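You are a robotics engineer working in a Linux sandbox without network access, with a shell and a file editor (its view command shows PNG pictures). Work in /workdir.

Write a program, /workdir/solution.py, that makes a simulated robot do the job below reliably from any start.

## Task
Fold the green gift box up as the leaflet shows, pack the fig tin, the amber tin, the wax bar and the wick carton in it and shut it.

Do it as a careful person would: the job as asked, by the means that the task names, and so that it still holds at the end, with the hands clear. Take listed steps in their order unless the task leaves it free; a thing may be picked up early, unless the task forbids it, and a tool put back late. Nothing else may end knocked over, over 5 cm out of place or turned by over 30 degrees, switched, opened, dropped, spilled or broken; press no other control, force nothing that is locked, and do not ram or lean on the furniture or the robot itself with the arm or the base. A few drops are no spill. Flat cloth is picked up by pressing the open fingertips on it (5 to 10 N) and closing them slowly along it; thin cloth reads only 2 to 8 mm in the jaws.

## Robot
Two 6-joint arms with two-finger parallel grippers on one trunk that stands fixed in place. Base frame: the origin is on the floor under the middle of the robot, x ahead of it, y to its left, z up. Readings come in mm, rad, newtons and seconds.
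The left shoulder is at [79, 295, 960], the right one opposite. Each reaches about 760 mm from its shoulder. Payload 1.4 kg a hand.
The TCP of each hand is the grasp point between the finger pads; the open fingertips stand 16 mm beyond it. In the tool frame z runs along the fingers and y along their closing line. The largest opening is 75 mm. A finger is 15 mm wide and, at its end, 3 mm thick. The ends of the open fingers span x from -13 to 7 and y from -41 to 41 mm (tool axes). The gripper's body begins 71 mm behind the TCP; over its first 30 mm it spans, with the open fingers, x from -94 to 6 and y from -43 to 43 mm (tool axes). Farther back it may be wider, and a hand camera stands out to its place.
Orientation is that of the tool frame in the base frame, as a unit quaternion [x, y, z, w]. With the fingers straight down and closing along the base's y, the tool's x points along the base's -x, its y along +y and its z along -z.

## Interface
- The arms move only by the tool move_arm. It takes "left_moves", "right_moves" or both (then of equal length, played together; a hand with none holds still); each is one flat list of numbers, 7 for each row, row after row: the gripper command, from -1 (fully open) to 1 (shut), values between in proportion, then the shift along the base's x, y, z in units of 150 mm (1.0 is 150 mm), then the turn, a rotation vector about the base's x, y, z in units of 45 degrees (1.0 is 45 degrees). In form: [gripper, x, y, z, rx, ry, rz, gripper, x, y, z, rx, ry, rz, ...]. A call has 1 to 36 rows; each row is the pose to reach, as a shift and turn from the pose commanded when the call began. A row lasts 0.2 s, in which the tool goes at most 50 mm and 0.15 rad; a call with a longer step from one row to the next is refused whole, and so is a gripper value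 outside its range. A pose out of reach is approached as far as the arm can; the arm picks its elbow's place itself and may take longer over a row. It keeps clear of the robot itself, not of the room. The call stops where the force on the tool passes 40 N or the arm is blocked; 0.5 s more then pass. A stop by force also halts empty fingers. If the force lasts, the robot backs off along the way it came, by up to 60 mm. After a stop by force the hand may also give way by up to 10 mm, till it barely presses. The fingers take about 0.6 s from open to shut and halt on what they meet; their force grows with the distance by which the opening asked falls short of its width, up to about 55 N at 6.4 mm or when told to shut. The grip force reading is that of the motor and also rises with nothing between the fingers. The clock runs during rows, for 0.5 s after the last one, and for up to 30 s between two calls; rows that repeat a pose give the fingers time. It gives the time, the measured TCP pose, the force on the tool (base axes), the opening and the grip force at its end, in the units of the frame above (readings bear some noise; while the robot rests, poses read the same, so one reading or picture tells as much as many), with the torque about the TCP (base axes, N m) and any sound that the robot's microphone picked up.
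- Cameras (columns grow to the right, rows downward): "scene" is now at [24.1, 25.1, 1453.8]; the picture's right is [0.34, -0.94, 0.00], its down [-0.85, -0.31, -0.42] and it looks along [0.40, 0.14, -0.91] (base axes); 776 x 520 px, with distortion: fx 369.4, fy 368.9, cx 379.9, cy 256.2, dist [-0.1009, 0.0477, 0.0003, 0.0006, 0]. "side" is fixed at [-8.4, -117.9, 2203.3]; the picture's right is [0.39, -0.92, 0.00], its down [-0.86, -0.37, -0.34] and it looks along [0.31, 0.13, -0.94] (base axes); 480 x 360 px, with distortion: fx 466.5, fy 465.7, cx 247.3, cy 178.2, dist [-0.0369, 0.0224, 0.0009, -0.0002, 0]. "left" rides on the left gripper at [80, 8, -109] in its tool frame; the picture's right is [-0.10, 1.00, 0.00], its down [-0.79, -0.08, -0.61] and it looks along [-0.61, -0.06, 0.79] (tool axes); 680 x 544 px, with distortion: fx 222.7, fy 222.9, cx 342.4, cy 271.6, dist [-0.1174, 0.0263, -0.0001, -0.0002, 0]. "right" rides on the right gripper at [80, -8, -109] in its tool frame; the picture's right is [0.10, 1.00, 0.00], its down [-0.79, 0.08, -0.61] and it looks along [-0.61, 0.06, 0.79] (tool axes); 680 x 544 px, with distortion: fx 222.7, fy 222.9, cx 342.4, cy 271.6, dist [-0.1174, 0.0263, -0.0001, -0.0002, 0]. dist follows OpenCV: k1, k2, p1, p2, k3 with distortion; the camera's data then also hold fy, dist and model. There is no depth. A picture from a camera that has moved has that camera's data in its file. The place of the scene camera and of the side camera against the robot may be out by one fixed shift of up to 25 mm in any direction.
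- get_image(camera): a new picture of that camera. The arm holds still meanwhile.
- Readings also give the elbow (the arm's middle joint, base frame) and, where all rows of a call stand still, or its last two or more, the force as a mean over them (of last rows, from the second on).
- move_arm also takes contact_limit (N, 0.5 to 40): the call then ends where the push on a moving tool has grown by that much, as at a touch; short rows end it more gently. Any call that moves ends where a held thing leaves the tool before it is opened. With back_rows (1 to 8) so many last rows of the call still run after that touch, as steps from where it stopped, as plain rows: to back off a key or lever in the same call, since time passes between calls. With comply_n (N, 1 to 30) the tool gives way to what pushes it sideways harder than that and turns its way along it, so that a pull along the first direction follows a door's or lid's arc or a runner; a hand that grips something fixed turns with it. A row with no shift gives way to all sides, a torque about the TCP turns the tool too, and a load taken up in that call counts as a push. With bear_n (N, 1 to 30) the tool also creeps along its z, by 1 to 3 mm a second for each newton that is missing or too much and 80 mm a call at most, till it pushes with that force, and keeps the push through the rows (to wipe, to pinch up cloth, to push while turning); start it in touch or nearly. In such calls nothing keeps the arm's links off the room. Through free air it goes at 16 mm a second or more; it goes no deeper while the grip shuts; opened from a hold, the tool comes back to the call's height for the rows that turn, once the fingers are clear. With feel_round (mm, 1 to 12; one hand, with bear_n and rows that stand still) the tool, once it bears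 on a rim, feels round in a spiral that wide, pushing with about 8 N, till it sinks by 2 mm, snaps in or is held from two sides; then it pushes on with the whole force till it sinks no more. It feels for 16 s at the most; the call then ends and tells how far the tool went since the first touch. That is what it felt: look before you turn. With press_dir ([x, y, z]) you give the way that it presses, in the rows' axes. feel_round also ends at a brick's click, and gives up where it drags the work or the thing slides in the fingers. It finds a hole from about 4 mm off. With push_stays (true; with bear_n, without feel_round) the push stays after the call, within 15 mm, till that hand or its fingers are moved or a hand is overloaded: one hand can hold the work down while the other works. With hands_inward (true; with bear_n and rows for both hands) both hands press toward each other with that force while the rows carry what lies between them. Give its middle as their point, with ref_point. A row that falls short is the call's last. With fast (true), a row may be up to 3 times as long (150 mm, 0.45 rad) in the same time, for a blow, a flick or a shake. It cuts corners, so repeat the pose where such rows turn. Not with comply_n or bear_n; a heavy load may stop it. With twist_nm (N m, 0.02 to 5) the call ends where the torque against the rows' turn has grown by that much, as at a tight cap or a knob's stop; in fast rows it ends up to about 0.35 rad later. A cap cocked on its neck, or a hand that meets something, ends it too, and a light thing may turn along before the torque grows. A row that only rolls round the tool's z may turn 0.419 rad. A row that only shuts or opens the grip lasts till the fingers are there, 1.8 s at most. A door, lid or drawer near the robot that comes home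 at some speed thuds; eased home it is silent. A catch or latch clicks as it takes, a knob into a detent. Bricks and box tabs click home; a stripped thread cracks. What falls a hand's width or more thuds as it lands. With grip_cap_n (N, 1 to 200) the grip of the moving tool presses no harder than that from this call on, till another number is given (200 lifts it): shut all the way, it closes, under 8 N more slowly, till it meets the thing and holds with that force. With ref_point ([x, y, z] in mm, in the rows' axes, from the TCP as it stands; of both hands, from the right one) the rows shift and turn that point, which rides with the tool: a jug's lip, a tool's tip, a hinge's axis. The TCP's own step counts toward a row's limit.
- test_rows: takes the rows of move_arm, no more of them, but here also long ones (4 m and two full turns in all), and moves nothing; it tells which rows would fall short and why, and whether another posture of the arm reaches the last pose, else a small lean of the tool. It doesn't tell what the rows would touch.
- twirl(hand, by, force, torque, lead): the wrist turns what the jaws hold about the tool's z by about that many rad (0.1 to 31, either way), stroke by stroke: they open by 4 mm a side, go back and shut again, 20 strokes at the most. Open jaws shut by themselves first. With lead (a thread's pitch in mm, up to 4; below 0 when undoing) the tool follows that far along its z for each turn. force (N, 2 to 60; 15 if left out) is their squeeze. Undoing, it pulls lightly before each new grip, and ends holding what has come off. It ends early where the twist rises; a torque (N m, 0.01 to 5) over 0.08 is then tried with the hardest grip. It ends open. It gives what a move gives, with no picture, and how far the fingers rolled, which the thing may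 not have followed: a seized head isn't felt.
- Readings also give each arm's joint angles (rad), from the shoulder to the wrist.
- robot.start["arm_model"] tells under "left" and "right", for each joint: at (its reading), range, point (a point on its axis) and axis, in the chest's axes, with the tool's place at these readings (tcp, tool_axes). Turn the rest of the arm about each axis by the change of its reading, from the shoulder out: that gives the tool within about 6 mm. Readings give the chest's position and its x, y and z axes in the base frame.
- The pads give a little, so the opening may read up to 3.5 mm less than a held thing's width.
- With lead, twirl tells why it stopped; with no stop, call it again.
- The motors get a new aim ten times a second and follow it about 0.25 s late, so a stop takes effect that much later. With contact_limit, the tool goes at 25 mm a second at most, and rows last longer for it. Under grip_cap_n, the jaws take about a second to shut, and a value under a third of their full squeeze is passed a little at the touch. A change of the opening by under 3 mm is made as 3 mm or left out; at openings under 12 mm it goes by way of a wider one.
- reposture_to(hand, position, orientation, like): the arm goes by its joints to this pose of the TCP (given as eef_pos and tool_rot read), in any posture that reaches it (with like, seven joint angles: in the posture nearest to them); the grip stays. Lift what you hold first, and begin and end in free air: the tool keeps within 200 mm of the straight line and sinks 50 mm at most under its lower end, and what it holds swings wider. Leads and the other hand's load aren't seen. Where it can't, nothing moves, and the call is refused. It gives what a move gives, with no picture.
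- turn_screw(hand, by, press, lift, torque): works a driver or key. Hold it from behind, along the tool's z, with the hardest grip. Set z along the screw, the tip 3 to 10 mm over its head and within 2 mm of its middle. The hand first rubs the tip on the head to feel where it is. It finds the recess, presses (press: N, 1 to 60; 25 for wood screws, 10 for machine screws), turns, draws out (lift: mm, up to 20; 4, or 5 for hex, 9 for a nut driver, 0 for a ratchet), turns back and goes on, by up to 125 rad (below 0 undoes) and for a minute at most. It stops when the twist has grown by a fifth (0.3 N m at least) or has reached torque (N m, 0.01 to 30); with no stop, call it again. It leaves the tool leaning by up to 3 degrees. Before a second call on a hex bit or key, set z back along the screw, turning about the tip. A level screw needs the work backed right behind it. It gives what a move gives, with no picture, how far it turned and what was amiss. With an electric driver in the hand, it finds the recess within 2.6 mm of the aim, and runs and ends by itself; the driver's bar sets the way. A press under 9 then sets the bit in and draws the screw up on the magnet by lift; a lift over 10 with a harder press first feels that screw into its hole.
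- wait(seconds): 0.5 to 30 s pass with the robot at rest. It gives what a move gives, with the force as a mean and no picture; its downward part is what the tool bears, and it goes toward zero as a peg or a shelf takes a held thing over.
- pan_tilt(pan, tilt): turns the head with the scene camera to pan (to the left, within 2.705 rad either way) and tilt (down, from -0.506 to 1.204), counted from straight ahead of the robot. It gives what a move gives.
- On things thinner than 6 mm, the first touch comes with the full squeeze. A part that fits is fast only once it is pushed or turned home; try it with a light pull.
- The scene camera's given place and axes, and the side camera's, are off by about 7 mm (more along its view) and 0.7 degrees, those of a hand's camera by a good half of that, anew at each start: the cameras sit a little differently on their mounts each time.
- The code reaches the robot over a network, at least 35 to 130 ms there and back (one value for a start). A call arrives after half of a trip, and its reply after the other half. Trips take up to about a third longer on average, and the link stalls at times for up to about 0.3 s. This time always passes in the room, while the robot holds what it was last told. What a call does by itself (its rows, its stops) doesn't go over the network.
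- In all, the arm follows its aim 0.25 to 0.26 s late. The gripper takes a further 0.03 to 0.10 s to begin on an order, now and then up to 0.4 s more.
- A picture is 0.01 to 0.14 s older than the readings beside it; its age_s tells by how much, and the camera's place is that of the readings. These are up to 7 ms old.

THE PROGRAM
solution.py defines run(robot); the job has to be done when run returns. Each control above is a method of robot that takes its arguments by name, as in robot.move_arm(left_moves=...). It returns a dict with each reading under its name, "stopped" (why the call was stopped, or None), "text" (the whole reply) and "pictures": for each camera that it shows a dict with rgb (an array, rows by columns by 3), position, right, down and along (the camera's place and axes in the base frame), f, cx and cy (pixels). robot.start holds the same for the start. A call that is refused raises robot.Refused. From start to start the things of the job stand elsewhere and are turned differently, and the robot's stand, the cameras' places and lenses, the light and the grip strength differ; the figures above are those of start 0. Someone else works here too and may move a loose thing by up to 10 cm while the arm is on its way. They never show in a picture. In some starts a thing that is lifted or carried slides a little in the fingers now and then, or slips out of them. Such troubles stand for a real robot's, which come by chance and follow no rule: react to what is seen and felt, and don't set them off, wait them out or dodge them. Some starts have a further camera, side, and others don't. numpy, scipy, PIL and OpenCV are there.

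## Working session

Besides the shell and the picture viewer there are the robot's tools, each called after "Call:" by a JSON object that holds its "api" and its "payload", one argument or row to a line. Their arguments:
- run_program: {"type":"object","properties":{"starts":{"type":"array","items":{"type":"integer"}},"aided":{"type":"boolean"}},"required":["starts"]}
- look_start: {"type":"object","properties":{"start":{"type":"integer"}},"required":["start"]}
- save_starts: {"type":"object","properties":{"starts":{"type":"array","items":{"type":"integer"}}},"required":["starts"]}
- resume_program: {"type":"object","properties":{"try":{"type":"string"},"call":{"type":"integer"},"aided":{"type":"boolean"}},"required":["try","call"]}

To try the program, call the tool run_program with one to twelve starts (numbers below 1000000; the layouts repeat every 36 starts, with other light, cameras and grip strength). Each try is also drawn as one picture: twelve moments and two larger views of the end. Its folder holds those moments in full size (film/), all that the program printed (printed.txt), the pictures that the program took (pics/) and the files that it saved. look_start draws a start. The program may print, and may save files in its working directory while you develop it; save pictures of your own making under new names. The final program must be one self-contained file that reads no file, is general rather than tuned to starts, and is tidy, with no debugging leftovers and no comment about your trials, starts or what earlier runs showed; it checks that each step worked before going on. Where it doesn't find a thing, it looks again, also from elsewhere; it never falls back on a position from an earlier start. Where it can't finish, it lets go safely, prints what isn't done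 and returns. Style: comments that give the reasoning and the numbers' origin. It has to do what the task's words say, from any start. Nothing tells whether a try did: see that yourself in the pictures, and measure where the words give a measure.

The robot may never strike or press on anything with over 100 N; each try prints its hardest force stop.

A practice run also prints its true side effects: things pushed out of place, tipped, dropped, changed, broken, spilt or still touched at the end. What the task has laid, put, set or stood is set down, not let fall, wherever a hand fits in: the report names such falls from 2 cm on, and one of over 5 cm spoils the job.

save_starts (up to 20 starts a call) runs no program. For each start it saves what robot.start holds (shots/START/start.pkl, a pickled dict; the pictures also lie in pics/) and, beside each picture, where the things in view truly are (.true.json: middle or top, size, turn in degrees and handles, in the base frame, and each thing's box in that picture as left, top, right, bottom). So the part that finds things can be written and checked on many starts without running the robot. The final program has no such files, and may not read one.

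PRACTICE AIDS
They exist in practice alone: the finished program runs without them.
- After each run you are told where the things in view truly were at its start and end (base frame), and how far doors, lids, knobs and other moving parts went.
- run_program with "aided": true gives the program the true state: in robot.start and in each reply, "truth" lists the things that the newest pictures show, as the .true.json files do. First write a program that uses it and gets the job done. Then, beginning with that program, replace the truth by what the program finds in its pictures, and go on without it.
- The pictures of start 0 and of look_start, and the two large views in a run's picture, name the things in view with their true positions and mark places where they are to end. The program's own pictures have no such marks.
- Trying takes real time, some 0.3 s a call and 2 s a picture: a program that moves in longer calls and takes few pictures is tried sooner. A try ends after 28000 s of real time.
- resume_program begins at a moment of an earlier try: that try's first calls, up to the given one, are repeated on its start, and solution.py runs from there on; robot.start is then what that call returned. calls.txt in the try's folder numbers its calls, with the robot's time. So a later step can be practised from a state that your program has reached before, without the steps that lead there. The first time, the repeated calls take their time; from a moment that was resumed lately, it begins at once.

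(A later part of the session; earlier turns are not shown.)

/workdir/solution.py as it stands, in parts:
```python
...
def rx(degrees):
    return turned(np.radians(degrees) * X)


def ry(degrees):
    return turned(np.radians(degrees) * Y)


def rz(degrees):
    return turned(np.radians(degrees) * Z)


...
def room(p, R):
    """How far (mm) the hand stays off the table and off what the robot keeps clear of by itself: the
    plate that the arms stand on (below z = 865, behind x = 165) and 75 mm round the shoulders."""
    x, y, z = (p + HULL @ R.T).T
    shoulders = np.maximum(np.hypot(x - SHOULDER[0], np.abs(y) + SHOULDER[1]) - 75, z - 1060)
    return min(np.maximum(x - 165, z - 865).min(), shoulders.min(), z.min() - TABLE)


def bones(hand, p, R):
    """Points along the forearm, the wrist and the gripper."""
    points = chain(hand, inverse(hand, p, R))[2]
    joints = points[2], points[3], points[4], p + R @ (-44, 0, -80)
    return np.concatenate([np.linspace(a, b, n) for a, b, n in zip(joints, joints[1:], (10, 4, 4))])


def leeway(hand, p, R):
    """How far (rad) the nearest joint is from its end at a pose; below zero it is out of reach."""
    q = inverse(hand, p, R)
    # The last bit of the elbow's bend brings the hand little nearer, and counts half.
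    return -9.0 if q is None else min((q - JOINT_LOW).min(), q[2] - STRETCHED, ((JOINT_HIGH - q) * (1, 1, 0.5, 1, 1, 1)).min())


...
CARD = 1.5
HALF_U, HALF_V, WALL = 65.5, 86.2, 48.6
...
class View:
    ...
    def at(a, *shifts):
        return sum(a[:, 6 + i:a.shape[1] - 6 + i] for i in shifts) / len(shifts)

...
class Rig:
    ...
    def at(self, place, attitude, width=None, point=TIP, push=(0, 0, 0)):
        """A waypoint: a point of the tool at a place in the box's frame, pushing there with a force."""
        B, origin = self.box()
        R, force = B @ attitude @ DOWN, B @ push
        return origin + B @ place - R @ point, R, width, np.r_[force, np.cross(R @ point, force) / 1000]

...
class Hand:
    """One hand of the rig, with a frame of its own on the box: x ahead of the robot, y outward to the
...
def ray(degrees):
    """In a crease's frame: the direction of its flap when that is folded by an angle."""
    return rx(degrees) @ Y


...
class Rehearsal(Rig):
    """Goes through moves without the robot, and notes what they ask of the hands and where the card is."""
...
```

```bash
cd /workdir; for s in 11 12 13 15 16 6; do echo == $s; grep -E "^PLAN" runs/112_start$s/log.txt | cut -c1-250; grep -B2 -m2 "BLOCKED the .* arm falls short" runs/112_start$s/log.txt | cut -c1-330; done; tail -12 runs/112_start17/log.txt | cut -c1-200
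```

```text
== 11
PLAN [184 -296] [480 264 -2] ('right', ('left', 0, 0), ('right', 0, 0, 0)) [364 70 -12]1.0 [380 20 0]1.0 [380 80 -88]0.1 [370 0 -122]1.0 [330 20 -48]1.0 [370 0 -88]1.0 [320 80 -80]0.1
 . 321  r [302 -133 3] is [302 -138 1] F [0 -1 5] w48.3 g15  
 . 322  r [-26 -40 70] is [125 -149 64] F [3 -3 0] w48.3 g14 ["right SHORT: row 25 (row 25: the arm would meet the robot's body; short by 8.0 mm and 0.105 rad)"] 
BLOCKED the right arm falls short
--
 . 336  r [294 -132 3] is [288 -132 3] F [-0 0 1] w48.3 g14  
 . 337  r [-26 -40 70] is [107 -144 69] F [2 -2 -1] w48.3 g14 ["right SHORT: row 26 (row 26: the arm would meet the robot's body; short by 9.0 mm and 0.122 rad)"] 
BLOCKED the right arm falls short
== 12
PLAN [188 -408] [576 152 -2] ('right', ('right', 0, 0), ('right', 0, 0, 0)) [300 3 9]1.0 [390 0 0]1.0 [380 20 -88]0.1 [370 0 -122]1.0 [360 -20 -48]1.0 [370 0 -88]1.0 [360 20 -88]1.0
 . 120  r [23 -72 22] is [19 -81 16] F [4 4 -1] w0.0 g45  rbe=172 rs=71
 . 121  r [88 -52 22] is [32 -61 26] F [-4 -2 1] w0.0 g44 ['right SHORT: row 2 (row 2: the arm would meet the other arm; short by 7.0 mm and 0.017 rad)'] rbe=146
BLOCKED the right arm falls short
--
 . 238  l [-66 -60 9] is [-64 -56 13] F [-1 2 15] w12.2 g18 ['stops so far: 2, the hardest at 52 N'] TIP [-60.0 3.0] [90.5 73.0 107.2]
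 . 239  l [-66 -60 8] is [-64 -56 12] F [-0 3 18] w12.2 g17 ['left SHORT: row 1 (row 1: the arm would meet the other arm; short by 4.0 mm and 0.0 rad)', 'stops so far: 2, the hardest at 52 N'] TIP [-60.1 3.0] [90.5 73.4 106.9]
BLOCKED the left arm falls short
== 13
PLAN [184 -400] [568 172 0] ('left', ('left', 0, 0), ('left', 0, 0, 0)) [383 -27 2]1.0 [380 0 0]1.0 [380 20 -88]0.1 [370 0 -122]1.0 [360 -20 -48]1.0 [370 0 -88]1.0 [360 20 -88]1.0
 . 208  l [-66 -60 14] is [-67 -59 13] F [-1 3 3] w14.6 g18  TIP [-60.0 2.3] [90.5 80.5 99.9]
 . 209  l [-66 -60 11] is [-67 -59 13] F [1 4 8] w14.4 g18 ['left SHORT: row 1 (row 1: the arm would meet the other arm; short by 5.0 mm and 0.0 rad)'] TIP [-60.1 2.3] [90.5 80.7 99.8]
BLOCKED the left arm falls short
--
 . 243  l [-66 -60 14] is [-65 -60 14] F [-3 -2 0] w12.7 g0  TIP [-58.9 2.1] [89.8 82.6 96.5]
 . 244  l [-66 -60 14] is [-65 -60 14] F [-3 -2 0] w12.7 g0 ['left SHORT: row 3 (row 3: the arm would meet the other arm; short by 2.0 mm and 0.07 rad)'] TIP [-58.9 2.1] [89.8 82.6 96.5] BOX[395 22 742 -89 1]
BLOCKED the left arm falls short
== 15
PLAN [180 -348] [556 204 2] ('left', ('left', 0, 0), ('left', 0, 0, 0)) [322 51 2]1.0 [380 0 0]1.0 [380 20 -88]0.1 [370 0 -122]1.0 [360 -20 -48]1.0 [370 0 -88]1.0 [340 40 -80]1.0
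 . 199  l [-66 -60 14] is [-64 -54 12] F [-4 4 1] w10.0 g33  TIP [-60.0 3.4] [90.5 69.3 110.8] BOX[406 10 743 -93 1]
 . 200  l [-66 -60 11] is [-63 -54 11] F [-3 6 3] w10.0 g32 ['left SHORT: row 1 (row 1: the arm would meet the other arm; short by 11.0 mm and 0.017 rad)'] TIP [-60.0 3.4] [90.5 69.3 110.8]
BLOCKED the left arm falls short
== 16
PLAN [136 -364] [464 200 -12] ('right', ('right', 0, 0), ('right', 0, 0, 0)) [295 -6 14]1.0 [370 -40 0]0.2 [380 20 -88]0.1 [370 0 -122]1.0 [360 -20 -48]1.0 [370 0 -88]1.0 [330 40 -88]1.0
 . 295  r [310 -100 3] is [310 -103 1] F [1 -1 5] w48.4 g15  
 . 296  r [-26 -40 110] is [105 -139 105] F [2 -0 -0] w48.4 g15 ["right SHORT: row 15 (row 15: the arm would meet the robot's body; short by 6.0 mm and 0.0 rad)"] 
BLOCKED the right arm falls short
== 6
PLAN [240 -364] [636 204 -4] ('left', ('left', 0, 0), ('left', 0, 0, 0)) [459 46 -7]1.0 [390 0 0]1.0 [380 20 -88]0.1 [370 0 -122]1.0 [360 -20 -48]1.0 [370 0 -88]1.0 [330 40 -88]1.0
 . 321  r [188 -73 7] is [189 -74 5] F [-2 -1 2] w74.7 g0  BOX[321 40 764 -89 20]
 . 322  r [188 -73 3] is [189 -75 4] F [1 -1 22] w74.7 g0 ["right SHORT: row 4 (row 4: the arm would meet the robot's body; short by 14.0 mm and 0.052 rad)"] BOX[321 40 767 -89 21]
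BLOCKED the right arm falls short
--
   look 326 r  214/232 [-1 8 0] box [334 31] -94 off [10 -6 -2] -1.3 rw=58(58) 
 . 327  r [188 -73 7] is [196 -100 61] F [-2 1 -0] w74.7 g0 ["right SHORT: row 3 (row 3: the arm would meet the robot's body; short by 9.0 mm and 0.017 rad)"] 
BLOCKED the right arm falls short
    hand.look()
    ~~~~~~~~~^^
  File "solution.py", line 989, in look
    return self.rig.look(self.name, *how)
           ~~~~~~~~~~~~~^^^^^^^^^^^^^^^^^
  File "solution.py", line 2081, in look
    fit=Rig.look(s,name,loose,guesses,view); return fit
  File "solution.py", line 814, in look
    raise Blocked("the box is not as expected")
<run_path>.Blocked: the box is not as expected

FINAL lfe=-0 iw=-0 wt=-0 fw=-0 ls=-0 rfe=-0 rs=-0 lbe=0 rbe=0 bw=-0 lw=0 l=-0 rw=0 [-35 -206 8] [49 -204 8] [-189 257 8] [-30 245 8] calls 22 56s
```

```bash
cd /workdir; sed -n '/^def chain/,/^# ----.*box/p' new/a_geo.py | head -110; cat new/e_plan.py
```

```text
def chain(hand, q):
    """TCP, tool axes, a point on each joint's axis and these axes."""
    A = turned(q[0] * Z)
    pitch = q[1] + q[2] - np.pi / 2
    shoulder = SHOULDER + 20 * A[:, 0]
    elbow = shoulder + A @ turned(q[1] * Y)[:, 2] * UPPER_ARM
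    wrist = elbow + A @ turned(pitch * Y) @ FOREARM
    B = A @ turned((pitch + q[3]) * Y)
    knuckle = wrist + 74 * B[:, 0]
    R = B @ turned((np.pi / 2 - q[4]) * Z) @ turned(q[5] * X) @ TOOL_AT_ZERO
    p = knuckle + R @ WRIST_TO_TCP
    points = np.array([SHOULDER, shoulder, elbow, wrist, knuckle, knuckle])
    axes = np.array([Z, A[:, 1], A[:, 1], A[:, 1], -B[:, 2], R[:, 2]])
    if hand == "left":
        return MIRROR @ p, MIRROR @ R @ MIRROR, points @ MIRROR, -axes @ MIRROR
    return p, R, points, axes


def forward(hand, q):
    return chain(hand, q)[:2]


def inverse(hand, p, R):
    """Joint angles for a pose of the TCP, or None where the arm is too short."""
    if hand == "left":
        p, R = MIRROR @ p, MIRROR @ R @ MIRROR
    w = p - R @ WRIST_TO_TCP - SHOULDER
    q1 = np.arctan2(w[1], w[0])
    A = turned(q1 * Z)
    z = A.T @ R[:, 2]
    q5 = np.pi / 2 - np.arcsin(np.clip(z[1], -1, 1))
    pitch = np.arctan2(-z[2], z[0])
    pitch += 2 * np.pi * (pitch < -np.pi / 2)
    M = (A @ turned(pitch * Y) @ turned((np.pi / 2 - q5) * Z)).T @ R @ TOOL_AT_ZERO.T
    out, up = np.hypot(w[0], w[1]) - 20 - 74 * np.cos(pitch), w[2] + 74 * np.sin(pitch)
    span, fore = np.hypot(out, up), np.linalg.norm(FOREARM)
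    c = (UPPER_ARM ** 2 + fore ** 2 - span ** 2) / (2 * UPPER_ARM * fore)
    if abs(c) > 1:
        return None
    q2 = np.arctan2(out, up) - np.arccos((UPPER_ARM ** 2 + span ** 2 - fore ** 2) / (2 * UPPER_ARM * span))
    q3 = np.pi - np.arccos(c) + np.arctan2(FOREARM[2], FOREARM[0])
    return np.array([q1, q2, q3, pitch - (q2 + q3 - np.pi / 2), q5, np.arctan2(M[2, 1], M[1, 1])])


# Corners of the gripper's racks and body, of its camera and of the wrist, in the tool frame.
HULL = np.array([(x, y, z) for xs, half, zs in (((-80, 6), 50, (-55, -71)), ((-94, 6), 43, (-71, -101)),
                                                ((65, 95), 22, (-95, -125)), ((-74, -14), 30, (-166, -200)))
                 for x in np.linspace(*xs, 3) for y in (-half, 0, half) for z in zs], float)
# Corners of a finger, counted from its pad, and of the racks that the fingers run on.
FINGER = np.array([(x, y, z) for z, xs, thick in ((17, (-4, 7), 4), (-13, (-26, 7), 10), (-55, (-55, 7), 28)) for x in xs for y in (-1, thick)], float)
RACKS = HULL[:18]


def room(p, R):
    """How far (mm) the hand stays off the table and off what the robot keeps clear of by itself: the
    plate that the arms stand on (below z = 865, behind x = 165) and 75 mm round the shoulders."""
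    x, y, z = (p + HULL @ R.T).T
    shoulders = np.maximum(np.hypot(x - SHOULDER[0], np.abs(y) + SHOULDER[1]) - 75, z - 1060)
    return min(np.maximum(x - 165, z - 865).min(), shoulders.min(), z.min() - TABLE)


def bones(hand, p, R):
    """Points along the forearm, the wrist and the gripper."""
    points = chain(hand, inverse(hand, p, R))[2]
    joints = points[2], points[3], points[4], p + R @ (-44, 0, -80)
    return np.concatenate([np.linspace(a, b, n) for a, b, n in zip(joints, joints[1:], (10, 4, 4))])


def leeway(hand, p, R):
    """How far (rad) the nearest joint is from its end at a pose; below zero it is out of reach."""
    q = inverse(hand, p, R)
    # The last bit of the elbow's bend brings the hand little nearer, and counts half.
    return -9.0 if q is None else min((q - JOINT_LOW).min(), q[2] - STRETCHED, ((JOINT_HIGH - q) * (1, 1, 0.5, 1, 1, 1)).min())


# ---------------------------------------------------------------- the blank

# The box's frame: origin on the table under the middle of the floor, u toward the lid, v to the
# left, z up. The outlines are measured on the flat blank.
CARD = 1.5
HALF_U, HALF_V, WALL = 65.5, 86.2, 48.6


def panel(parent, pivot, axis, outline, flip=1):
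    outline = np.array(outline, float)[::flip] * [1, flip]
    return parent, np.array([pivot[0], flip * pivot[1], 0.0]), np.array([flip * axis[0], axis[1], 0.0]), outline


def strip(u0, u1, half0, half1):
    return [(u0, -half0), (u1, -half1), (u1, half1), (u0, half0)]


# name: the panel that it hangs on, a point of the crease, the axis that folds it inward, outline
PANELS = {
    "floor": panel(None, (0, 0), (0, 0), strip(-HALF_U, HALF_U, HALF_V, HALF_V)),
    "front wall": panel("floor", (-HALF_U, 0), (0, 1), strip(-114.1, -HALF_U, HALF_V, HALF_V)),
    "wall top": panel("front wall", (-114.1, 0), (0, 1), strip(-120, -114.1, 84, 84)),
    "inner wall": panel("wall top", (-120, 0), (0, 1), [
        (-165.8, -81.2), (-120, -84), (-120, 84), (-165.8, 81.2), (-165.8, 65), (-168, 63), (-168, 31),
        (-165.8, 29), (-165.8, -29), (-168, -31), (-168, -63), (-165.8, -65)]),
    "back wall": panel("floor", (HALF_U, 0), (0, -1), strip(HALF_U, 114, 84.5, 84.5)),
    "lid": panel("back wall", (114, 0), (0, -1), strip(114, 237.2, 82.1, 82.1)),
    "flap": panel("lid", (237.2, 0), (0, -1), strip(237.2, 277.3, 77, 65.5)),
}
for _hand, _flip in SIDE.items():
    PANELS[_hand + " side"] = panel("floor", (0, HALF_V), (1, 0), [
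        (-62.7, HALF_V), (62.7, HALF_V), (62.7, 135.1), (-62.7, 135.1)], _flip)
    PANELS[_hand + " front ear"] = panel(_hand + " side", (-62.7, 0), (0, 1), [
        (-121, 90), (-62.7, 90), (-62.7, 133.5), (-103.5, 133.5), (-121, 124.2)], _flip)
    PANELS[_hand + " back ear"] = panel(_hand + " side", (62.7, 0), (0, -1), [
# ---------------------------------------------------------------- planning

def inside_table(rig, points):
    """How far points lie inside the table's edges."""
    return np.minimum(points[..., :2] - rig.table, rig.table + TABLE_SIZE - points[..., :2]).min(-1)


def off_leaflet(rig, points):
    """How far points stay off the leaflet and the space behind it."""
    x, y, z = ((points - (*rig.leaflet[:2], TABLE)) @ rz(rig.leaflet[2])).T
    c, s = SHEET[1, 2], SHEET[1, 0]
    return np.max([z * s - x * c, -y, y - SHEET_SIZE[0], z - SHEET_SIZE[1] * c], 0).min()


def margin(rig, hand, p, R):
    """How safe a pose is: 1 with ample reach and room, 0 at a limit. Walls and furniture stand some
    100 mm beyond the table's ends and right behind it."""
    points = np.vstack([p + HULL @ R.T, p])
    x, y = (points[:, :2] - rig.table).T
    return min(leeway(hand, p, R) / 0.15, room(p, R) / 10, off_leaflet(rig, points) / 25,
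               (TABLE_SIZE[0] - x.max()) / 20, (y.min() + 100) / 20, (TABLE_SIZE[1] + 100 - y.max()) / 20)


class Rehearsal(Rig):
    """Goes through moves without the robot, and notes what they ask of the hands and where the card is."""

    def __init__(self, pose, folds, moves):
        self.x, self.P, self.stand = np.zeros(36), np.zeros((36, 36)), np.array(pose, float)
        self.folds, self.play, self.parked = {**dict.fromkeys(FOLDS, 0), **folds}, {}, set(HANDS)
        self.aim, self.clamped, self.moments, self.card, self.pressed = {}, False, [], [], [self.stand * (1, 1, 0)]
        self.place(pose)
        moves(self)

    def pose(self, hand, x=None):
        return self.aim[hand][:2]

    def look(self, name, loose=None, guesses=()):
        self.card.append(self.rims())
        for guess in guesses[:1] * (len(guesses) == 2):
            self.folds.update(guess)

    def within_reach(self, hand, waypoint):
        return waypoint

    def park(self, hand):
        self.parked.add(hand)

    def move(self, ways, **_):
        self.parked -= set(ways)
        for hand, way in ways.items():
            for waypoint in way:
                self.aim[hand] = p, R, _, wrench = waypoint
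                self.pressed += [p + R @ TIP] * int(wrench[2] < -5.5)
                self.moments.append([(name, *self.pose(name)) for name in (hand, OTHER[hand]) if name not in self.parked])

    def drive(self, hand, way, most, **_):
        self.move({hand: way})
        return 0

    def opening(self, hand):
        return 0

    def unsure(self, *_):
        pass

    def shift(self, pose):
        """The turn and shift that take the rehearsal to another pose of the box."""
        B = rz(pose[2] - self.stand[2])
        return B, (*pose[:2], 0) - B @ (*self.stand[:2], 0)

    def margin(self, rig, pose, least=-np.inf):
        """The least margin of all moments, up to 1; the count ends once it is below least."""
        B, t = self.shift(pose)
        worst = min(1, off_leaflet(rig, np.vstack(self.card) @ B.T + t) / 20, inside_table(rig, self.pressed @ B.T + t).min() / 8)
        for moment in self.moments:
            poses = [(hand, B @ p + t, B @ R) for hand, p, R in moment]
            worst = min(worst, margin(rig, *poses[0]))
            if len(poses) == 2 and min(leeway(*pose) for pose in poses) > -9:
                worst = min(worst, (cdist(bones(*poses[0]), bones(*poses[1])).min() - APART) / 20)
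            if worst < least:
                break
        return worst

    def footprint(self, pose):
        """Points of the table that the card covers or that the hands pass lower over than a tin is high."""
        points = np.vstack([*self.card, *(np.vstack([p + HULL @ R.T, p + R @ TIP]) for (_, p, R), *_ in self.moments)])
        B, t = self.shift(pose)
        return (points[points[:, 2] < TABLE + 34] @ B.T + t)[:, :2]


APART = 100


def choose_stand(rig, rehearsal, wish):
    """The pose of the box at which the rehearsed moves have the best margin, less a price for its
    distance from a wish."""
    poses = np.array(list(product(range(320, 451, 10), range(-100, 121, 20), rehearsal.stand[2] + np.array([-8, 0, 8]))))
    prices = np.linalg.norm((poses - wish) / (300, 300, 40), axis=1)
    best = -np.inf, wish
    for price, pose in zip(np.sort(prices), poses[prices.argsort()]):
        if 1 - price > best[0]:
            best = max(best, (rehearsal.margin(rig, pose, best[0] + price) - price, pose), key=lambda option: option[0])
    return best[1]


def swept(folds, start, end):
    """Points of the table that the card covers on its way from one pose to another."""
    points = rim_points(frames(folds), RIM_POINT[::5], RIM_PANEL[::5])
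    points = np.vstack([points[points[:, 2] < 34], (0, 0, 0), (175, 0, 0) if not folds.get("back wall") else (0, 0, 0)])
    return np.vstack([(points @ rz(yaw).T)[:, :2] + (x, y) for x, y, yaw in np.linspace(start, end, 16)])
```

```bash
cd /workdir; cat F; for s in 6 10 11 14 16 18 12 13 15; do echo == $s; awk '/TRY fold and lock the front wall 0/,/=> fold and lock/' runs/112_start$s/log.txt | grep -E "TIP|SOUND" | tail -19 | awk '{ if ($0 ~ /SOUND/) printf "CLICK | "; else { match($0,/TIP \[[^]]*\]/); t=substr($0,RSTART+4,RLENGTH-4); match($0,/ w[0-9.]+/); printf "%s%s%s | ", t, substr($0,RSTART,RLENGTH), ($0~/SHORT/?" SHORT":"") } } END {print ""}' | sed 's/\[-//g; s/\]//g'; done
```

```text
#!/bin/sh
# F run [tail] [head] [try]
awk "/TRY fold and lock the front wall ${4:-0}/,/=> fold and lock/" $(ls -d runs/${1}* | tail -1)/log.txt | sed 's/ w0.0 g[34].//; s/^ \. //' | grep -v " r \[" | grep -v STOP | grep -v SOUND | cut -c1-125 | tail -${2:-24} | head -${3:-30}
== 6
60.0 2.3 w14.1 | 60.1 2.3 w14.1 | 60.1 2.2 w14.1 | 60.0 2.2 w12.6 | 60.0 2.1 w11.1 | 60.0 2.1 w11.1 | 58.9 2.1 w20.0 | 58.9 2.1 w0.0 | 58.8 2.1 w0.0 | CLICK | 58.9 2.0 w0.0 | 58.8 1.6 w0.0 | 58.9 1.3 w0.0 | 58.8 1.3 w0.0 | 58.8 1.3 w0.0 | 58.8 1.3 w0.0 | 58.9 1.4 w1.5 | 58.9 1.4 w39.6 | 58.9 1.4 w39.6 | 
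== 10
60.0 2.8 w13.9 | 60.0 2.8 w13.9 | 60.0 2.7 w13.6 | 60.1 2.6 w12.7 | 60.1 2.6 w12.4 | 59.7 2.6 w12.4 | 58.9 2.5 w20.1 | 59.0 2.5 w0.0 | 58.9 2.5 w0.0 | CLICK | 58.9 2.0 w0.0 | 58.9 2.0 w0.0 | 58.9 1.9 w0.0 | 58.8 1.5 w0.0 | 58.8 1.5 w0.0 | 58.8 1.5 w0.0 | 58.9 1.6 w1.6 | 58.9 1.6 w39.7 | 58.9 1.6 w39.7 | 
== 11
60.0 2.1 w14.6 | 60.0 2.1 w14.6 | CLICK | 60.1 2.1 w14.6 | 60.1 2.1 w13.2 | 59.1 2.0 w12.2 | 59.0 2.0 w12.2 | 58.8 2.1 w20.0 | 58.9 2.1 w0.0 | 58.9 2.1 w0.0 | 58.9 2.1 w0.0 | 58.9 1.8 w0.0 | 58.8 1.4 w0.0 | 58.8 1.4 w0.0 | 58.8 1.4 w0.0 | 58.8 1.4 w0.0 | 58.9 1.5 w1.6 | 58.9 1.5 w39.7 | 58.9 1.5 w39.7 | 
== 14
60.1 2.1 w14.4 | 60.1 2.1 w14.0 | 60.1 2.1 w14.0 | CLICK | 60.1 2.1 w12.5 | 59.8 2.0 w11.3 | 59.8 2.1 w11.3 | 58.9 2.0 w20.3 | 58.9 2.1 w0.0 | 58.9 2.0 w0.0 | 58.9 2.0 w0.0 | 58.8 1.4 w0.0 | 58.8 1.3 w0.0 | 58.8 1.3 w0.0 | 58.8 1.3 w0.0 | 58.8 1.3 w0.0 | 58.9 1.4 w1.6 | 58.9 1.4 w39.8 | 58.9 1.4 w39.8 | 
== 16
60.0 2.7 w13.5 | 60.0 2.6 w13.7 | 60.0 2.6 w13.5 | 60.1 2.2 w12.1 | 60.0 2.2 w12.1 | 59.6 2.2 w12.1 | 58.8 2.2 w20.2 | 58.8 2.2 w0.0 | 58.8 2.2 w0.0 | CLICK | 58.9 2.0 w0.0 | 58.9 1.9 w0.0 | 58.8 1.4 w0.0 | 58.8 1.4 w0.0 | 58.8 1.4 w0.0 | 58.8 1.5 w0.0 | 58.9 1.5 w1.4 | 58.9 1.5 w39.4 | 58.9 1.5 w39.4 | 
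== 18
60.0 2.8 w14.2 | 60.0 2.8 w14.1 | 60.1 2.6 w13.9 | 60.0 2.5 w12.1 | 60.0 2.4 w11.2 | 60.0 2.4 w11.2 | 58.8 2.4 w20.2 | 58.8 2.3 w0.0 | 58.9 2.3 w0.0 | CLICK | 58.9 2.0 w0.0 | 58.9 1.9 w0.0 | 58.8 1.4 w0.0 | 58.8 1.3 w0.0 | 58.8 1.3 w0.0 | 58.8 1.3 w0.0 | 58.9 1.4 w1.6 | 58.9 1.4 w39.6 | 58.9 1.4 w39.6 | 
== 12

== 13
48.3 3.5 w18.6 | 58.9 2.6 w12.3 | 59.0 2.5 w12.3 | 59.2 2.4 w12.7 | 60.1 2.3 w13.7 | 60.0 2.3 w14.6 | 60.1 2.3 w14.4 SHORT | 58.9 2.2 w74.3 | 58.9 2.3 w29.6 | 58.9 2.2 w74.5 | 59.0 2.2 w29.6 | 
== 15
52.1 3.7 w18.8 | 58.9 3.2 w10.8 | 60.1 3.2 w11.2 | 60.0 3.3 w11.2 | 60.0 3.4 w10.4 | 60.0 3.4 w10.0 | 60.0 3.4 w10.0 SHORT | 
```

```bash
cd /workdir; for s in 13 15 12; do echo == $s; grep -E "rbe=|^TRY|BLOCKED" runs/112_start$s/log.txt | awk '/TRY fold the right back ear/{f=1} f' | grep -v "sight" | sed 's/^ \. //' | cut -c1-150 | awk '/TRY fold the back wall 1/{exit} {print}' | tail -n +6 | grep -vE "^TRY (put|turn)" | cut -c1-135 | head -22; done
```

```text
== 13
  => put the amber tin aside True | rs=73 rfe=92 ls=79 lfe=92 rbe=93 lbe=92
  => put the wax bar aside True | rs=73 rfe=92 ls=79 lfe=92 rbe=93 lbe=92
  => put the fig tin aside True | rs=73 rfe=92 ls=79 lfe=92 rbe=93 lbe=92
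  => turn the box True | rs=73 rfe=92 ls=89 lfe=92 rbe=93 lbe=92
TRY fold and lock the front wall 0 call 161
BLOCKED the left arm falls short
   look 214 s RAISED 144/319  box [377 12] -89 off [25 43 -2] -18.3 fw=15(90) iw=7(97) rbe=93(73) wt=7(82) OFF
   look 217 s  354/387  box [338 -34] -71 off [-14 -3 -2] 0.4 fw=83(90) iw=31(97) rbe=93(73) wt=23(82) OFF
  => fold and lock the front wall False | rs=89 rfe=90 ls=89 lfe=90 rbe=73 fw=90 lbe=92 wt=82 iw=97
TRY fold and lock the front wall 1 call 217
   look 219 l  182/224 [1 -4 -1] box [340 -31] -71 off [-12 0 -2] 0.2 fw=83(90) iw=31(97) rbe=93(73) wt=23(82) OFF
   look 224 l  167/213 [2 -0 -1] box [380 22] -88 off [-10 2 -2] 0.1 fw=83(90) iw=31(97) rbe=93(73) wt=23(82) OFF
   look 227 r RAISED 128/205 [0 0 0] box [380 22] -88 off [-10 2 -2] 0.1 fw=83(90) iw=31(97) rbe=93(73) wt=23(82) OFF
BLOCKED the box is not as expected
   look 230 s  414/444  box [377 19] -88 off [-13 -1 -2] -0.1 fw=86(90) iw=65(97) rbe=92(73) wt=27(82) OFF
  => fold and lock the front wall False | rs=89 rfe=90 ls=90 lfe=90 rbe=73 fw=90 lbe=92 wt=82 iw=97
TRY fold and lock the front wall 2 call 230
   look 232 r  176/252 [1 -0 1] box [377 21] -88 off [-13 1 -2] -0.1 wt=27(82) iw=65(97) rbe=92(73) OFF
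   look 237 l  139/157 [1 -3 1] box [379 23] -88 off [-15 -0 -3] -0.3 tilt 1 wt=27(82) iw=65(97) rbe=92(73) OFF
BLOCKED the left arm falls short
  => fold and lock the front wall True | rs=92 rfe=90 ls=90 lfe=90 rbe=73 fw=90 lbe=92 wt=83 iw=96
TRY fold the back wall 0 call 249
== 15
  => turn the box True | lfe=92 ls=90 lbe=91 rfe=92 rs=74 rbe=92
TRY fold and lock the front wall 0 call 154
BLOCKED the left arm falls short
202  r [23 -83 16] is [28 -89 8] F [-1 2 0] w22.6 g0 ['stops so far: 1, the hardest at 40 N', 'stopped in row 2 (right hand): the force
203  l [-209 -20 115] is [-210 -18 114] F [1 -3 -0] w75.0 g0 ['stops so far: 1, the hardest at 40 N'] fw=52 iw=64 rbe=53 rfe=88 rs=89 w
  => fold and lock the front wall False | lfe=89 ls=90 fw=52 lbe=91 wt=54 iw=63 rfe=88 rs=89 rbe=53
TRY fold and lock the front wall 1 call 205
206  r [25 -87 84] is [25 -89 80] F [4 -3 0] w38.8 g0 ['stops so far: 1, the hardest at 40 N'] rbe=73
   look 207 r  131/206 [5 1 -1] box [380 33] -90 off [-20 1 -1] 0.9 rbe=92(73) iw=33(63) OFF
   look 213 l  189/236 [3 -4 0] box [382 35] -91 off [-19 -1 -3] 0.4 tilt 1 rbe=92(73) iw=33(63) OFF
   look 215 l  244/257 [3 -2 0] box [383 38] -91 off [-20 2 -1] 0.3 iw=43(63) wt=68(54) rbe=92(73) fw=53(52) OFF
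   look 242 l  142/142 [0 -7 -2] box [387 40] -91 off [-18 5 -1] 0.6 iw=99(103) wt=81(76) rbe=92(73) fw=89(90) OFF
  => fold and lock the front wall True | lfe=90 ls=90 fw=89 lbe=91 wt=89 iw=90 rfe=90 rs=92 rbe=73
TRY fold the back wall 0 call 253
   look 255 l  174/243 [3 -1 1] box [389 44] -92 off [-16 4 -1] -0.0 rbe=92(73) OFF
   look 259 s  315/350  box [380 21] -88 off [-17 3 -1] -0.1 rbe=92(73) OFF
   look 269 s  319/349  box [378 23] -88 off [-17 2 -2] -0.1 bw=7(-1) rbe=92(74) OFF
  => fold the back wall False | lfe=90 ls=90 fw=90 lbe=91 wt=90 iw=91 rfe=90 rs=89 l=41 rbe=74
== 12
125  r [-29 -225 119] is [-35 -226 112] F [3 -1 -1] w0.0 g45  rbe=93 BOX[378 10 741 -5 0]
   look 126 s  318/348  box [374 3] -6 off [-4 -7 -1] -1.3 lbe=81(92) lfe=93(81) rbe=93(93) rs=74(71) OFF
  => fold the right back ear True | ls=78 lbe=92 lfe=81 rfe=92 rs=71 rbe=93
  => put the fig tin aside True | ls=78 lbe=92 lfe=81 rfe=92 rs=71 rbe=93
BLOCKED stopped in row 5 (left hand): the force on the tool passed its limit at 52 N (the readings are from after the stop); the comman
  => put the wax bar aside False | ls=78 lbe=92 lfe=81 rfe=92 rs=71 rbe=93
  => put the wax bar aside True | ls=78 lbe=92 lfe=81 rfe=92 rs=71 rbe=93
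  => turn the box True | ls=89 lbe=92 lfe=81 rfe=92 rs=71 rbe=93
TRY fold and lock the front wall 0 call 163
BLOCKED stopped in row 3 (left hand): the force on the tool passed its limit at 40 N (the readings are from after the stop); the comman
  => fold and lock the front wall False | ls=89 lbe=92 lfe=81 rfe=92 rs=90 wt=20 iw=6 rbe=92
TRY fold and lock the front wall 1 call 183
BLOCKED the left arm falls short
  => fold and lock the front wall False | ls=90 lbe=92 lfe=90 fw=90 rfe=90 rs=91 wt=76 iw=103 rbe=92
TRY fold and lock the front wall 2 call 244
BLOCKED the left arm falls short
  => fold and lock the front wall False | ls=90 lbe=92 lfe=90 fw=90 rfe=90 rs=92 wt=77 iw=102 rbe=92
TRY fold and lock the front wall 3 call 263
BLOCKED the left arm falls short
  => fold and lock the front wall False | ls=90 lbe=92 lfe=90 fw=90 rfe=90 rs=91 wt=78 iw=101 rbe=92
TRY fold and lock the front wall 4 call 282
BLOCKED the left arm falls short
```

```bash
cd /workdir; ls runs/112_start15 | grep -vE "^(look|state)_" ; sed -n '199,203p' runs/112_start15/calls.txt | cut -c1-400; grep -E "^ \. (19[6-9]|20[0-4]) " runs/112_start15/log.txt | cut -c1-330; grep -rhoE "out of reach[^']*" runs/*/printed.txt runs/*/log.txt 2>/dev/null | cut -c1-250 | sed 's/[0-9.]\+/N/g' | sort | uniq -c | sort -rn | head -5
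```

```text
calls.txt
film
film.png
log.txt
pics
printed.txt
solution.py
199 384.9 s move_arm
200 385.7 s move_arm
201 387.1 s move_arm
202 387.9 s move_arm
203 390.3 s move_arm
 . 196  l [-64 -60 14] is [-67 -61 10] F [-4 -2 -1] w11.2 g2  TIP [-60.1 3.2] [89.8 72.2 108.0]
 . 197  l [-66 -60 14] is [-67 -61 11] F [-7 -3 1] w11.2 g38  TIP [-60.0 3.3] [90.5 69.7 110.4]
 . 198  l [-66 -60 14] is [-65 -57 12] F [-3 5 1] w10.4 g35  TIP [-60.0 3.4] [90.5 69.3 110.8] BOX[404 12 742 -91 1]
 . 199  l [-66 -60 14] is [-64 -54 12] F [-4 4 1] w10.0 g33  TIP [-60.0 3.4] [90.5 69.3 110.8] BOX[406 10 743 -93 1]
 . 200  l [-66 -60 11] is [-63 -54 11] F [-3 6 3] w10.0 g32 ['left SHORT: row 1 (row 1: the arm would meet the other arm; short by 11.0 mm and 0.017 rad)'] TIP [-60.0 3.4] [90.5 69.3 110.8]
 . 201  l [-63 -54 11] is [-71 -59 11] F [-1 1 3] w74.8 g0  fw=86 iw=77 wt=67 BOX[405 11 741 -92 0]
 . 202  r [23 -83 16] is [28 -89 8] F [-1 2 0] w22.6 g0 ['stops so far: 1, the hardest at 40 N', 'stopped in row 2 (right hand): the force on the tool passed its limit at 40 N (the readings are from after the stop); the commanded pose is now the measured one'] rbe=77
 . 203  l [-209 -20 115] is [-210 -18 114] F [1 -3 -0] w75.0 g0 ['stops so far: 1, the hardest at 40 N'] fw=52 iw=64 rbe=53 rfe=88 rs=89 wt=54 BOX[400 33 741 -91 0]
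 . 204  r [240 -22 115] is [240 -24 113] F [-1 -3 -1] w29.6 g0 ['stops so far: 1, the hardest at 40 N'] 
      4 out of reach, approached as far as the arm can: row N (row N: joint N at its end (N is at the shoulder); short by N mm and N rad)
      4 out of reach, approached as far as the arm can
      3 out of reach, approached as far as the arm can: row N (row N: the arm would meet the robot
      3 out of reach, approached as far as the arm can: row N (row N: the arm would meet the other arm; short by N mm and N rad)
```

```bash
cd /workdir; cat tmp/t20.py; cat > tmp/t30.py <<'EOF'
import sys; sys.path.insert(0,'/workdir'); import os; os.chdir('/tmp')
from solution import *
def gap(stand,lv=-60,lnod=0,twist=-10,tilt=9,hu=25,hnod=35,hroll=4):
    r=Rehearsal(stand,{},lambda r:None)
    hand, holder = Hand(r, "left", 90, (lv, HALF_U)), Hand(r, "right")
    a=hand.at((0, CARD / 2, WALL + 1), rz(twist) @ rx(tilt)@ry(-lnod), 12.5, (1.5, 6, 16 - 40))
    p = (WALL - 28) * ray(94) + (hu, HALF_V, 0)
    b=holder.at(p, rx(hroll) @ rz(180) @ ry(-hnod))
    A,B=bones('left',*a[:2]),bones('right',*b[:2]); d=cdist(A,B); i,j=np.unravel_index(d.argmin(),d.shape)
    return '%.0f'%d.min(),int(i),int(j),A[i],B[j],'%.2f %.2f'%(leeway('left',*a[:2]),leeway('right',*b[:2])),'room %.0f %.0f'%(room(*a[:2]),room(*b[:2]))
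for kw in ({},dict(twist=0),dict(twist=0,tilt=4),dict(lv=-45),dict(lv=-30),dict(lnod=-15),dict(lnod=15),dict(hu=35),dict(hnod=45),dict(hnod=25)):
    print(kw,*gap((380,20,-88),**kw))
for st in ((380,80,-88),(380,20,-80),(380,20,-96),(420,20,-88),(350,20,-88),(380,-30,-88)): print(st,*gap(st))
EOF
python tmp/t30.py
```

```text
import sys,pickle,glob; sys.path.insert(0,'/workdir')
import os; os.chdir('/workdir/tmp')
from solution import *
def load(run,name):
    r=Rig.__new__(Rig); d=pickle.load(open(f'/workdir/runs/{run}/state_{name}.pkl','rb')); r.__dict__.update(d); return r
if __name__=='__main__':
    r=load('103_start2','wings'); print(r.goods,r.leaflet,r.placed(),r.ceiling())
    for n in r.goods: print(n,[(round(a,2),int(b),c) for a,b,c in grips(r,n,SEATS[n][2],r.goods[n],(-30,-15,0,10,20,30,40,50,60))[:4]])
{} 101 16 17 [360 59 872] [304 -25 865] 0.66 0.44 room 54 56
{'twist': 0} 110 16 17 [364 67 872] [304 -25 865] 0.66 0.44 room 59 56
{'twist': 0, 'tilt': 4} 116 16 17 [364 74 874] [304 -25 865] 0.63 0.44 room 59 56
{'lv': -45} 111 16 17 [375 59 872] [304 -25 865] 0.69 0.44 room 69 56
{'lv': -30} 121 16 17 [390 60 872] [304 -25 865] 0.72 0.44 room 71 56
{'lnod': -15} 114 16 17 [381 58 858] [304 -25 865] 0.48 0.44 room 50 56
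{'lnod': 15} 93 16 17 [337 61 881] [304 -25 865] 0.54 0.44 room 32 56
{'hu': 35} 110 16 17 [360 59 872] [304 -35 865] 0.66 0.43 room 54 56
{'hnod': 45} 117 16 17 [360 59 872] [304 -43 860] 0.66 0.37 room 54 31
{'hnod': 25} 87 16 17 [360 59 872] [304 -7 867] 0.66 0.51 room 54 79
(380, 80, -88) 101 16 17 [360 119 872] [304 35 865] 0.56 0.53 room 54 56
(380, 20, -80) 101 16 17 [355 56 872] [311 -36 865] 0.66 0.47 room 51 56
(380, 20, -96) 101 16 17 [366 61 872] [298 -14 865] 0.66 0.42 room 60 56
(420, 20, -88) 101 16 17 [400 59 872] [344 -25 865] 0.70 0.52 room 71 56
(350, 20, -88) 101 16 17 [330 59 872] [274 -25 865] 0.60 0.38 room 24 56
(380, -30, -88) 101 16 17 [360 9 872] [304 -75 865] 0.67 0.38 room 54 56
```

```bash
cd /workdir; ls -d runs/11[01]* runs/108*; for r in 110 111; do for d in runs/${r}_*; do echo == $d; grep -E "TIP|SOUND" $d/log.txt | sed 's/^ \. //' | cut -c1-130 | head -24; done; done; echo; awk '/TRY fold and lock the front wall 1/,/=> fold and lock/' runs/112_start15/log.txt | grep -E "TIP|SOUND" | sed 's/^ \. //' | cut -c1-130 | tail -22 | head -19
```

```text
runs/108_start3
runs/110_start9
runs/111_start8
== runs/110_start9
194  l [-59 -60 11] is [-60 -59 8] F [3 2 0] w20.2 g1  TIP [-50.0 3.5] [90.5 77.7 90.6] BOX[391 3 741 -92 0]
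195  l [-61 -60 13] is [-61 -59 8] F [4 3 0] w12.7 g4  TIP [-54.9 3.4] [90.5 71.7 102.4]
196  l [-64 -60 14] is [-62 -60 8] F [-3 -2 1] w13.5 g7  TIP [-55.6 3.4] [90.5 71.2 103.7]
198  l [-66 -60 14] is [-66 -61 9] F [-4 -2 -1] w12.4 g1  TIP [-59.9 2.9] [90.5 73.8 106.3]
199  l [-66 -60 14] is [-67 -60 9] F [0 1 0] w13.2 g5  TIP [-60.0 2.8] [90.5 75.0 105.3]
200  l [-66 -60 14] is [-66 -60 9] F [1 3 0] w14.0 g11  TIP [-60.1 2.8] [90.5 75.6 104.8]
201  l [-66 -60 11] is [-66 -60 8] F [1 3 6] w14.0 g11  TIP [-60.0 2.8] [90.5 75.7 104.6]
202  l [-66 -60 9] is [-66 -60 7] F [0 1 11] w14.3 g11  TIP [-60.0 2.7] [90.5 76.2 104.1]
203  l [-66 -60 8] is [-66 -60 5] F [1 1 15] w14.3 g12  TIP [-60.1 2.6] [90.5 77.3 103.1]
204  l [-67 -60 7] is [-65 -60 5] F [-2 -1 8] w13.2 g5  TIP [-60.0 2.5] [90.5 78.7 101.7]
206  l [-65 -60 4] is [-64 -60 4] F [2 3 4] w12.2 g0  TIP [-59.0 2.4] [90.4 79.3 99.9]
207  l [-62 -60 3] is [-64 -58 4] F [3 3 2] w12.2 g0  TIP [-58.9 2.4] [90.3 79.5 99.6] BOX[392 5 741 -91 0]
208  l [-58 -60 7] is [-61 -62 5] F [-1 -1 -1] w20.2 g0  TIP [-58.9 2.4] [90.3 79.6 99.5]
209  l [-62 55 70] is [-65 53 64] F [-0 0 0] w0.0 g44  TIP [-58.9 2.4] [90.2 79.7 99.3]
211  l [-61 55 50] is [-63 55 49] F [0 -1 2] w0.0 g44  TIP [-58.8 2.4] [90.2 79.9 99.1]
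    SOUND 212 heard: click, click
212  l [-61 55 50] is [-63 54 47] F [0 1 9] w0.0 g44 ['heard: click, click'] TIP [-58.9 2.0] [90.1 83.9 95.2]
213  l [-61 55 50] is [-62 52 45] F [1 2 16] w0.0 g44  TIP [-58.9 1.8] [90.1 85.4 93.7]
214  l [-61 55 50] is [-63 50 42] F [0 2 22] w0.0 g44  TIP [-58.8 1.5] [90.2 88.7 90.4]
215  l [-61 55 50] is [-62 49 39] F [-0 0 27] w0.0 g44  TIP [-58.9 1.4] [90.2 89.3 89.9]
216  l [-61 55 90] is [-61 54 89] F [0 0 -1] w0.0 g44  TIP [-58.8 1.4] [90.2 89.3 89.8]
217  l [-205 -23 115] is [-203 -24 113] F [-0 4 1] w0.0 g44  TIP [-58.8 1.4] [90.2 89.3 89.8]
218  r [25 -86 21] is [25 -88 19] F [-1 3 -1] w1.6 g52  TIP [-58.9 1.5] [89.4 89.3 89.8] BOX[392 4 744 -92 1]
219  r [25 -86 84] is [27 -89 79] F [0 -1 -2] w39.7 g0  TIP [-58.9 1.5] [89.4 89.3 89.8] BOX[392 4 741 -92 0]
== runs/111_start8
195  l [-59 -60 11] is [-62 -58 7] F [2 2 -1] w19.1 g0  TIP [-58.9 2.5] [89.5 79.0 100.0] BOX[385 22 741 -87 0]
196  l [-61 -60 13] is [-64 -62 8] F [3 3 -1] w12.2 g0  TIP [-58.9 2.5] [89.6 79.5 99.5]
197  l [-64 -60 14] is [-64 -59 14] F [-3 -3 0] w12.2 g0  TIP [-58.9 2.4] [89.5 80.0 99.0]
198  l [-66 -60 14] is [-66 -60 14] F [-4 -3 1] w12.5 g2  TIP [-59.7 2.3] [89.6 81.0 99.0]
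199  l [-66 -60 14] is [-66 -58 14] F [-2 0 1] w13.5 g6  TIP [-60.1 2.2] [90.1 81.4 99.1]
200  l [-66 -60 14] is [-66 -58 14] F [-1 3 1] w14.5 g12  TIP [-60.1 2.2] [90.5 81.7 98.8]
201  l [-66 -60 11] is [-66 -57 14] F [-0 3 9] w14.5 g12  TIP [-60.1 2.1] [90.5 81.9 98.6]
202  l [-66 -60 9] is [-66 -57 13] F [0 3 15] w14.5 g13  TIP [-60.0 2.1] [90.5 82.3 98.1]
    SOUND 203 heard: click, click
203  l [-66 -60 8] is [-66 -57 12] F [-3 -1 18] w14.5 g13 ['heard: click, click'] TIP [-60.1 2.1] [90.5 82.6 97.9]
204  l [-67 -60 7] is [-65 -57 12] F [-1 0 8] w13.2 g5  TIP [-60.0 2.1] [90.5 82.6 97.8]
206  l [-65 -60 4] is [-65 -57 3] F [2 3 4] w12.2 g0  TIP [-59.6 2.0] [90.4 83.0 97.0]
207  l [-62 -60 3] is [-64 -56 3] F [1 2 1] w12.2 g0  TIP [-59.1 2.0] [90.4 83.0 96.4]
208  l [-58 -60 7] is [-61 -63 3] F [-2 -1 -1] w20.1 g0  TIP [-58.8 2.0] [90.3 83.0 96.0]
209  l [-62 55 70] is [-66 56 66] F [2 4 -0] w0.0 g38  TIP [-58.8 2.1] [90.2 83.0 96.0]
211  l [-61 55 50] is [-62 55 50] F [1 0 2] w0.0 g39  TIP [-58.8 2.1] [90.1 83.0 96.0]
212  l [-61 55 50] is [-64 55 48] F [1 -0 9] w0.0 g39  TIP [-58.9 2.1] [90.1 83.1 96.0]
213  l [-61 55 50] is [-63 54 47] F [0 2 18] w0.0 g39  TIP [-58.9 1.4] [90.4 89.1 90.1]
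214  l [-61 55 50] is [-64 52 45] F [-1 -0 25] w0.0 g39  TIP [-58.8 1.4] [90.4 89.1 90.0]
215  l [-61 55 50] is [-65 49 40] F [-1 -0 28] w0.0 g39  TIP [-58.8 1.4] [90.5 89.1 90.0]
216  l [-61 55 90] is [-63 55 88] F [-0 2 -1] w0.0 g38  TIP [-58.8 1.4] [90.5 89.1 90.0]
217  l [-207 -22 116] is [-208 -26 115] F [1 3 -2] w0.0 g39  TIP [-58.8 1.4] [90.4 89.1 90.0]
218  r [25 -86 21] is [26 -88 20] F [-1 3 -3] w1.7 g45  TIP [-58.9 1.5] [89.4 89.2 90.0] BOX[386 21 743 -88 1]
219  r [25 -86 84] is [26 -90 81] F [1 0 -2] w39.6 g0  TIP [-58.9 1.5] [89.4 89.2 90.0] BOX[386 21 741 -88 0]

230  l [-66 -60 14] is [-67 -62 10] F [-3 -1 -1] w12.6 g5 ['stops so far: 1, the hardest at 40 N'] TIP [-60.1 3.2] [89.9 71.7 108.
231  l [-66 -60 14] is [-66 -60 11] F [1 4 0] w13.2 g6 ['stops so far: 1, the hardest at 40 N'] TIP [-60.1 3.2] [90.0 71.4 108.8]
232  l [-66 -60 14] is [-66 -59 10] F [-0 5 -1] w14.6 g12 ['stops so far: 1, the hardest at 40 N'] TIP [-60.1 3.3] [90.1 71.1 109.
233  l [-66 -60 11] is [-66 -59 9] F [-3 1 7] w14.4 g11 ['stops so far: 1, the hardest at 40 N'] TIP [-60.1 3.2] [90.5 71.0 109.2]
234  l [-66 -60 9] is [-65 -59 8] F [-3 -0 12] w14.4 g12 ['stops so far: 1, the hardest at 40 N'] TIP [-60.1 3.2] [90.5 71.4 108.8
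235  l [-66 -60 8] is [-65 -59 7] F [-2 0 15] w14.4 g11 ['stops so far: 1, the hardest at 40 N'] TIP [-60.0 3.1] [90.5 72.4 107.8]
236  l [-67 -60 7] is [-65 -59 7] F [-1 -1 7] w13.2 g5 ['stops so far: 1, the hardest at 40 N'] TIP [-60.1 3.0] [90.5 73.6 106.7]
238  l [-65 -60 4] is [-64 -58 4] F [1 2 5] w12.4 g0 ['stops so far: 1, the hardest at 40 N'] TIP [-59.0 2.9] [90.3 75.0 104.0]
239  l [-62 -60 3] is [-64 -57 4] F [2 3 3] w12.6 g0 ['stops so far: 1, the hardest at 40 N'] TIP [-58.9 2.8] [90.3 75.2 103.7]
240  l [-58 -60 7] is [-58 -60 6] F [-2 -1 -0] w19.6 g0 ['stops so far: 1, the hardest at 40 N'] TIP [-58.9 2.8] [90.3 75.5 103.5]
241  l [-62 55 70] is [-64 54 65] F [3 6 -1] w0.0 g38 ['stops so far: 1, the hardest at 40 N'] TIP [-58.9 2.8] [90.1 76.1 102.9]
243  l [-62 55 50] is [-63 52 51] F [-2 -5 2] w0.0 g38 ['stops so far: 1, the hardest at 40 N'] TIP [-58.9 2.6] [90.1 77.9 101.1]
    SOUND 244 heard: click, click
244  l [-62 55 50] is [-63 52 48] F [-0 -0 9] w0.0 g39 ['heard: click, click', 'stops so far: 1, the hardest at 40 N'] TIP [-58.9 
245  l [-62 55 50] is [-63 51 46] F [-0 -1 15] w0.0 g38 ['stops so far: 1, the hardest at 40 N'] TIP [-58.9 1.9] [90.1 84.7 94.4]
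246  l [-62 55 50] is [-63 50 43] F [-0 1 23] w0.0 g38 ['stops so far: 1, the hardest at 40 N'] TIP [-58.8 1.4] [90.2 89.0 90.1]
247  l [-62 55 50] is [-63 48 40] F [-0 -0 27] w0.0 g38 ['stops so far: 1, the hardest at 40 N'] TIP [-58.9 1.4] [90.2 89.5 89.7]
248  l [-62 55 90] is [-62 54 87] F [0 -0 -1] w0.0 g38 ['stops so far: 1, the hardest at 40 N'] TIP [-58.8 1.4] [90.2 89.4 89.7]
249  l [-184 -33 115] is [-183 -34 113] F [1 2 -1] w0.0 g38 ['stops so far: 1, the hardest at 40 N'] TIP [-58.8 1.4] [90.1 89.4 89
```

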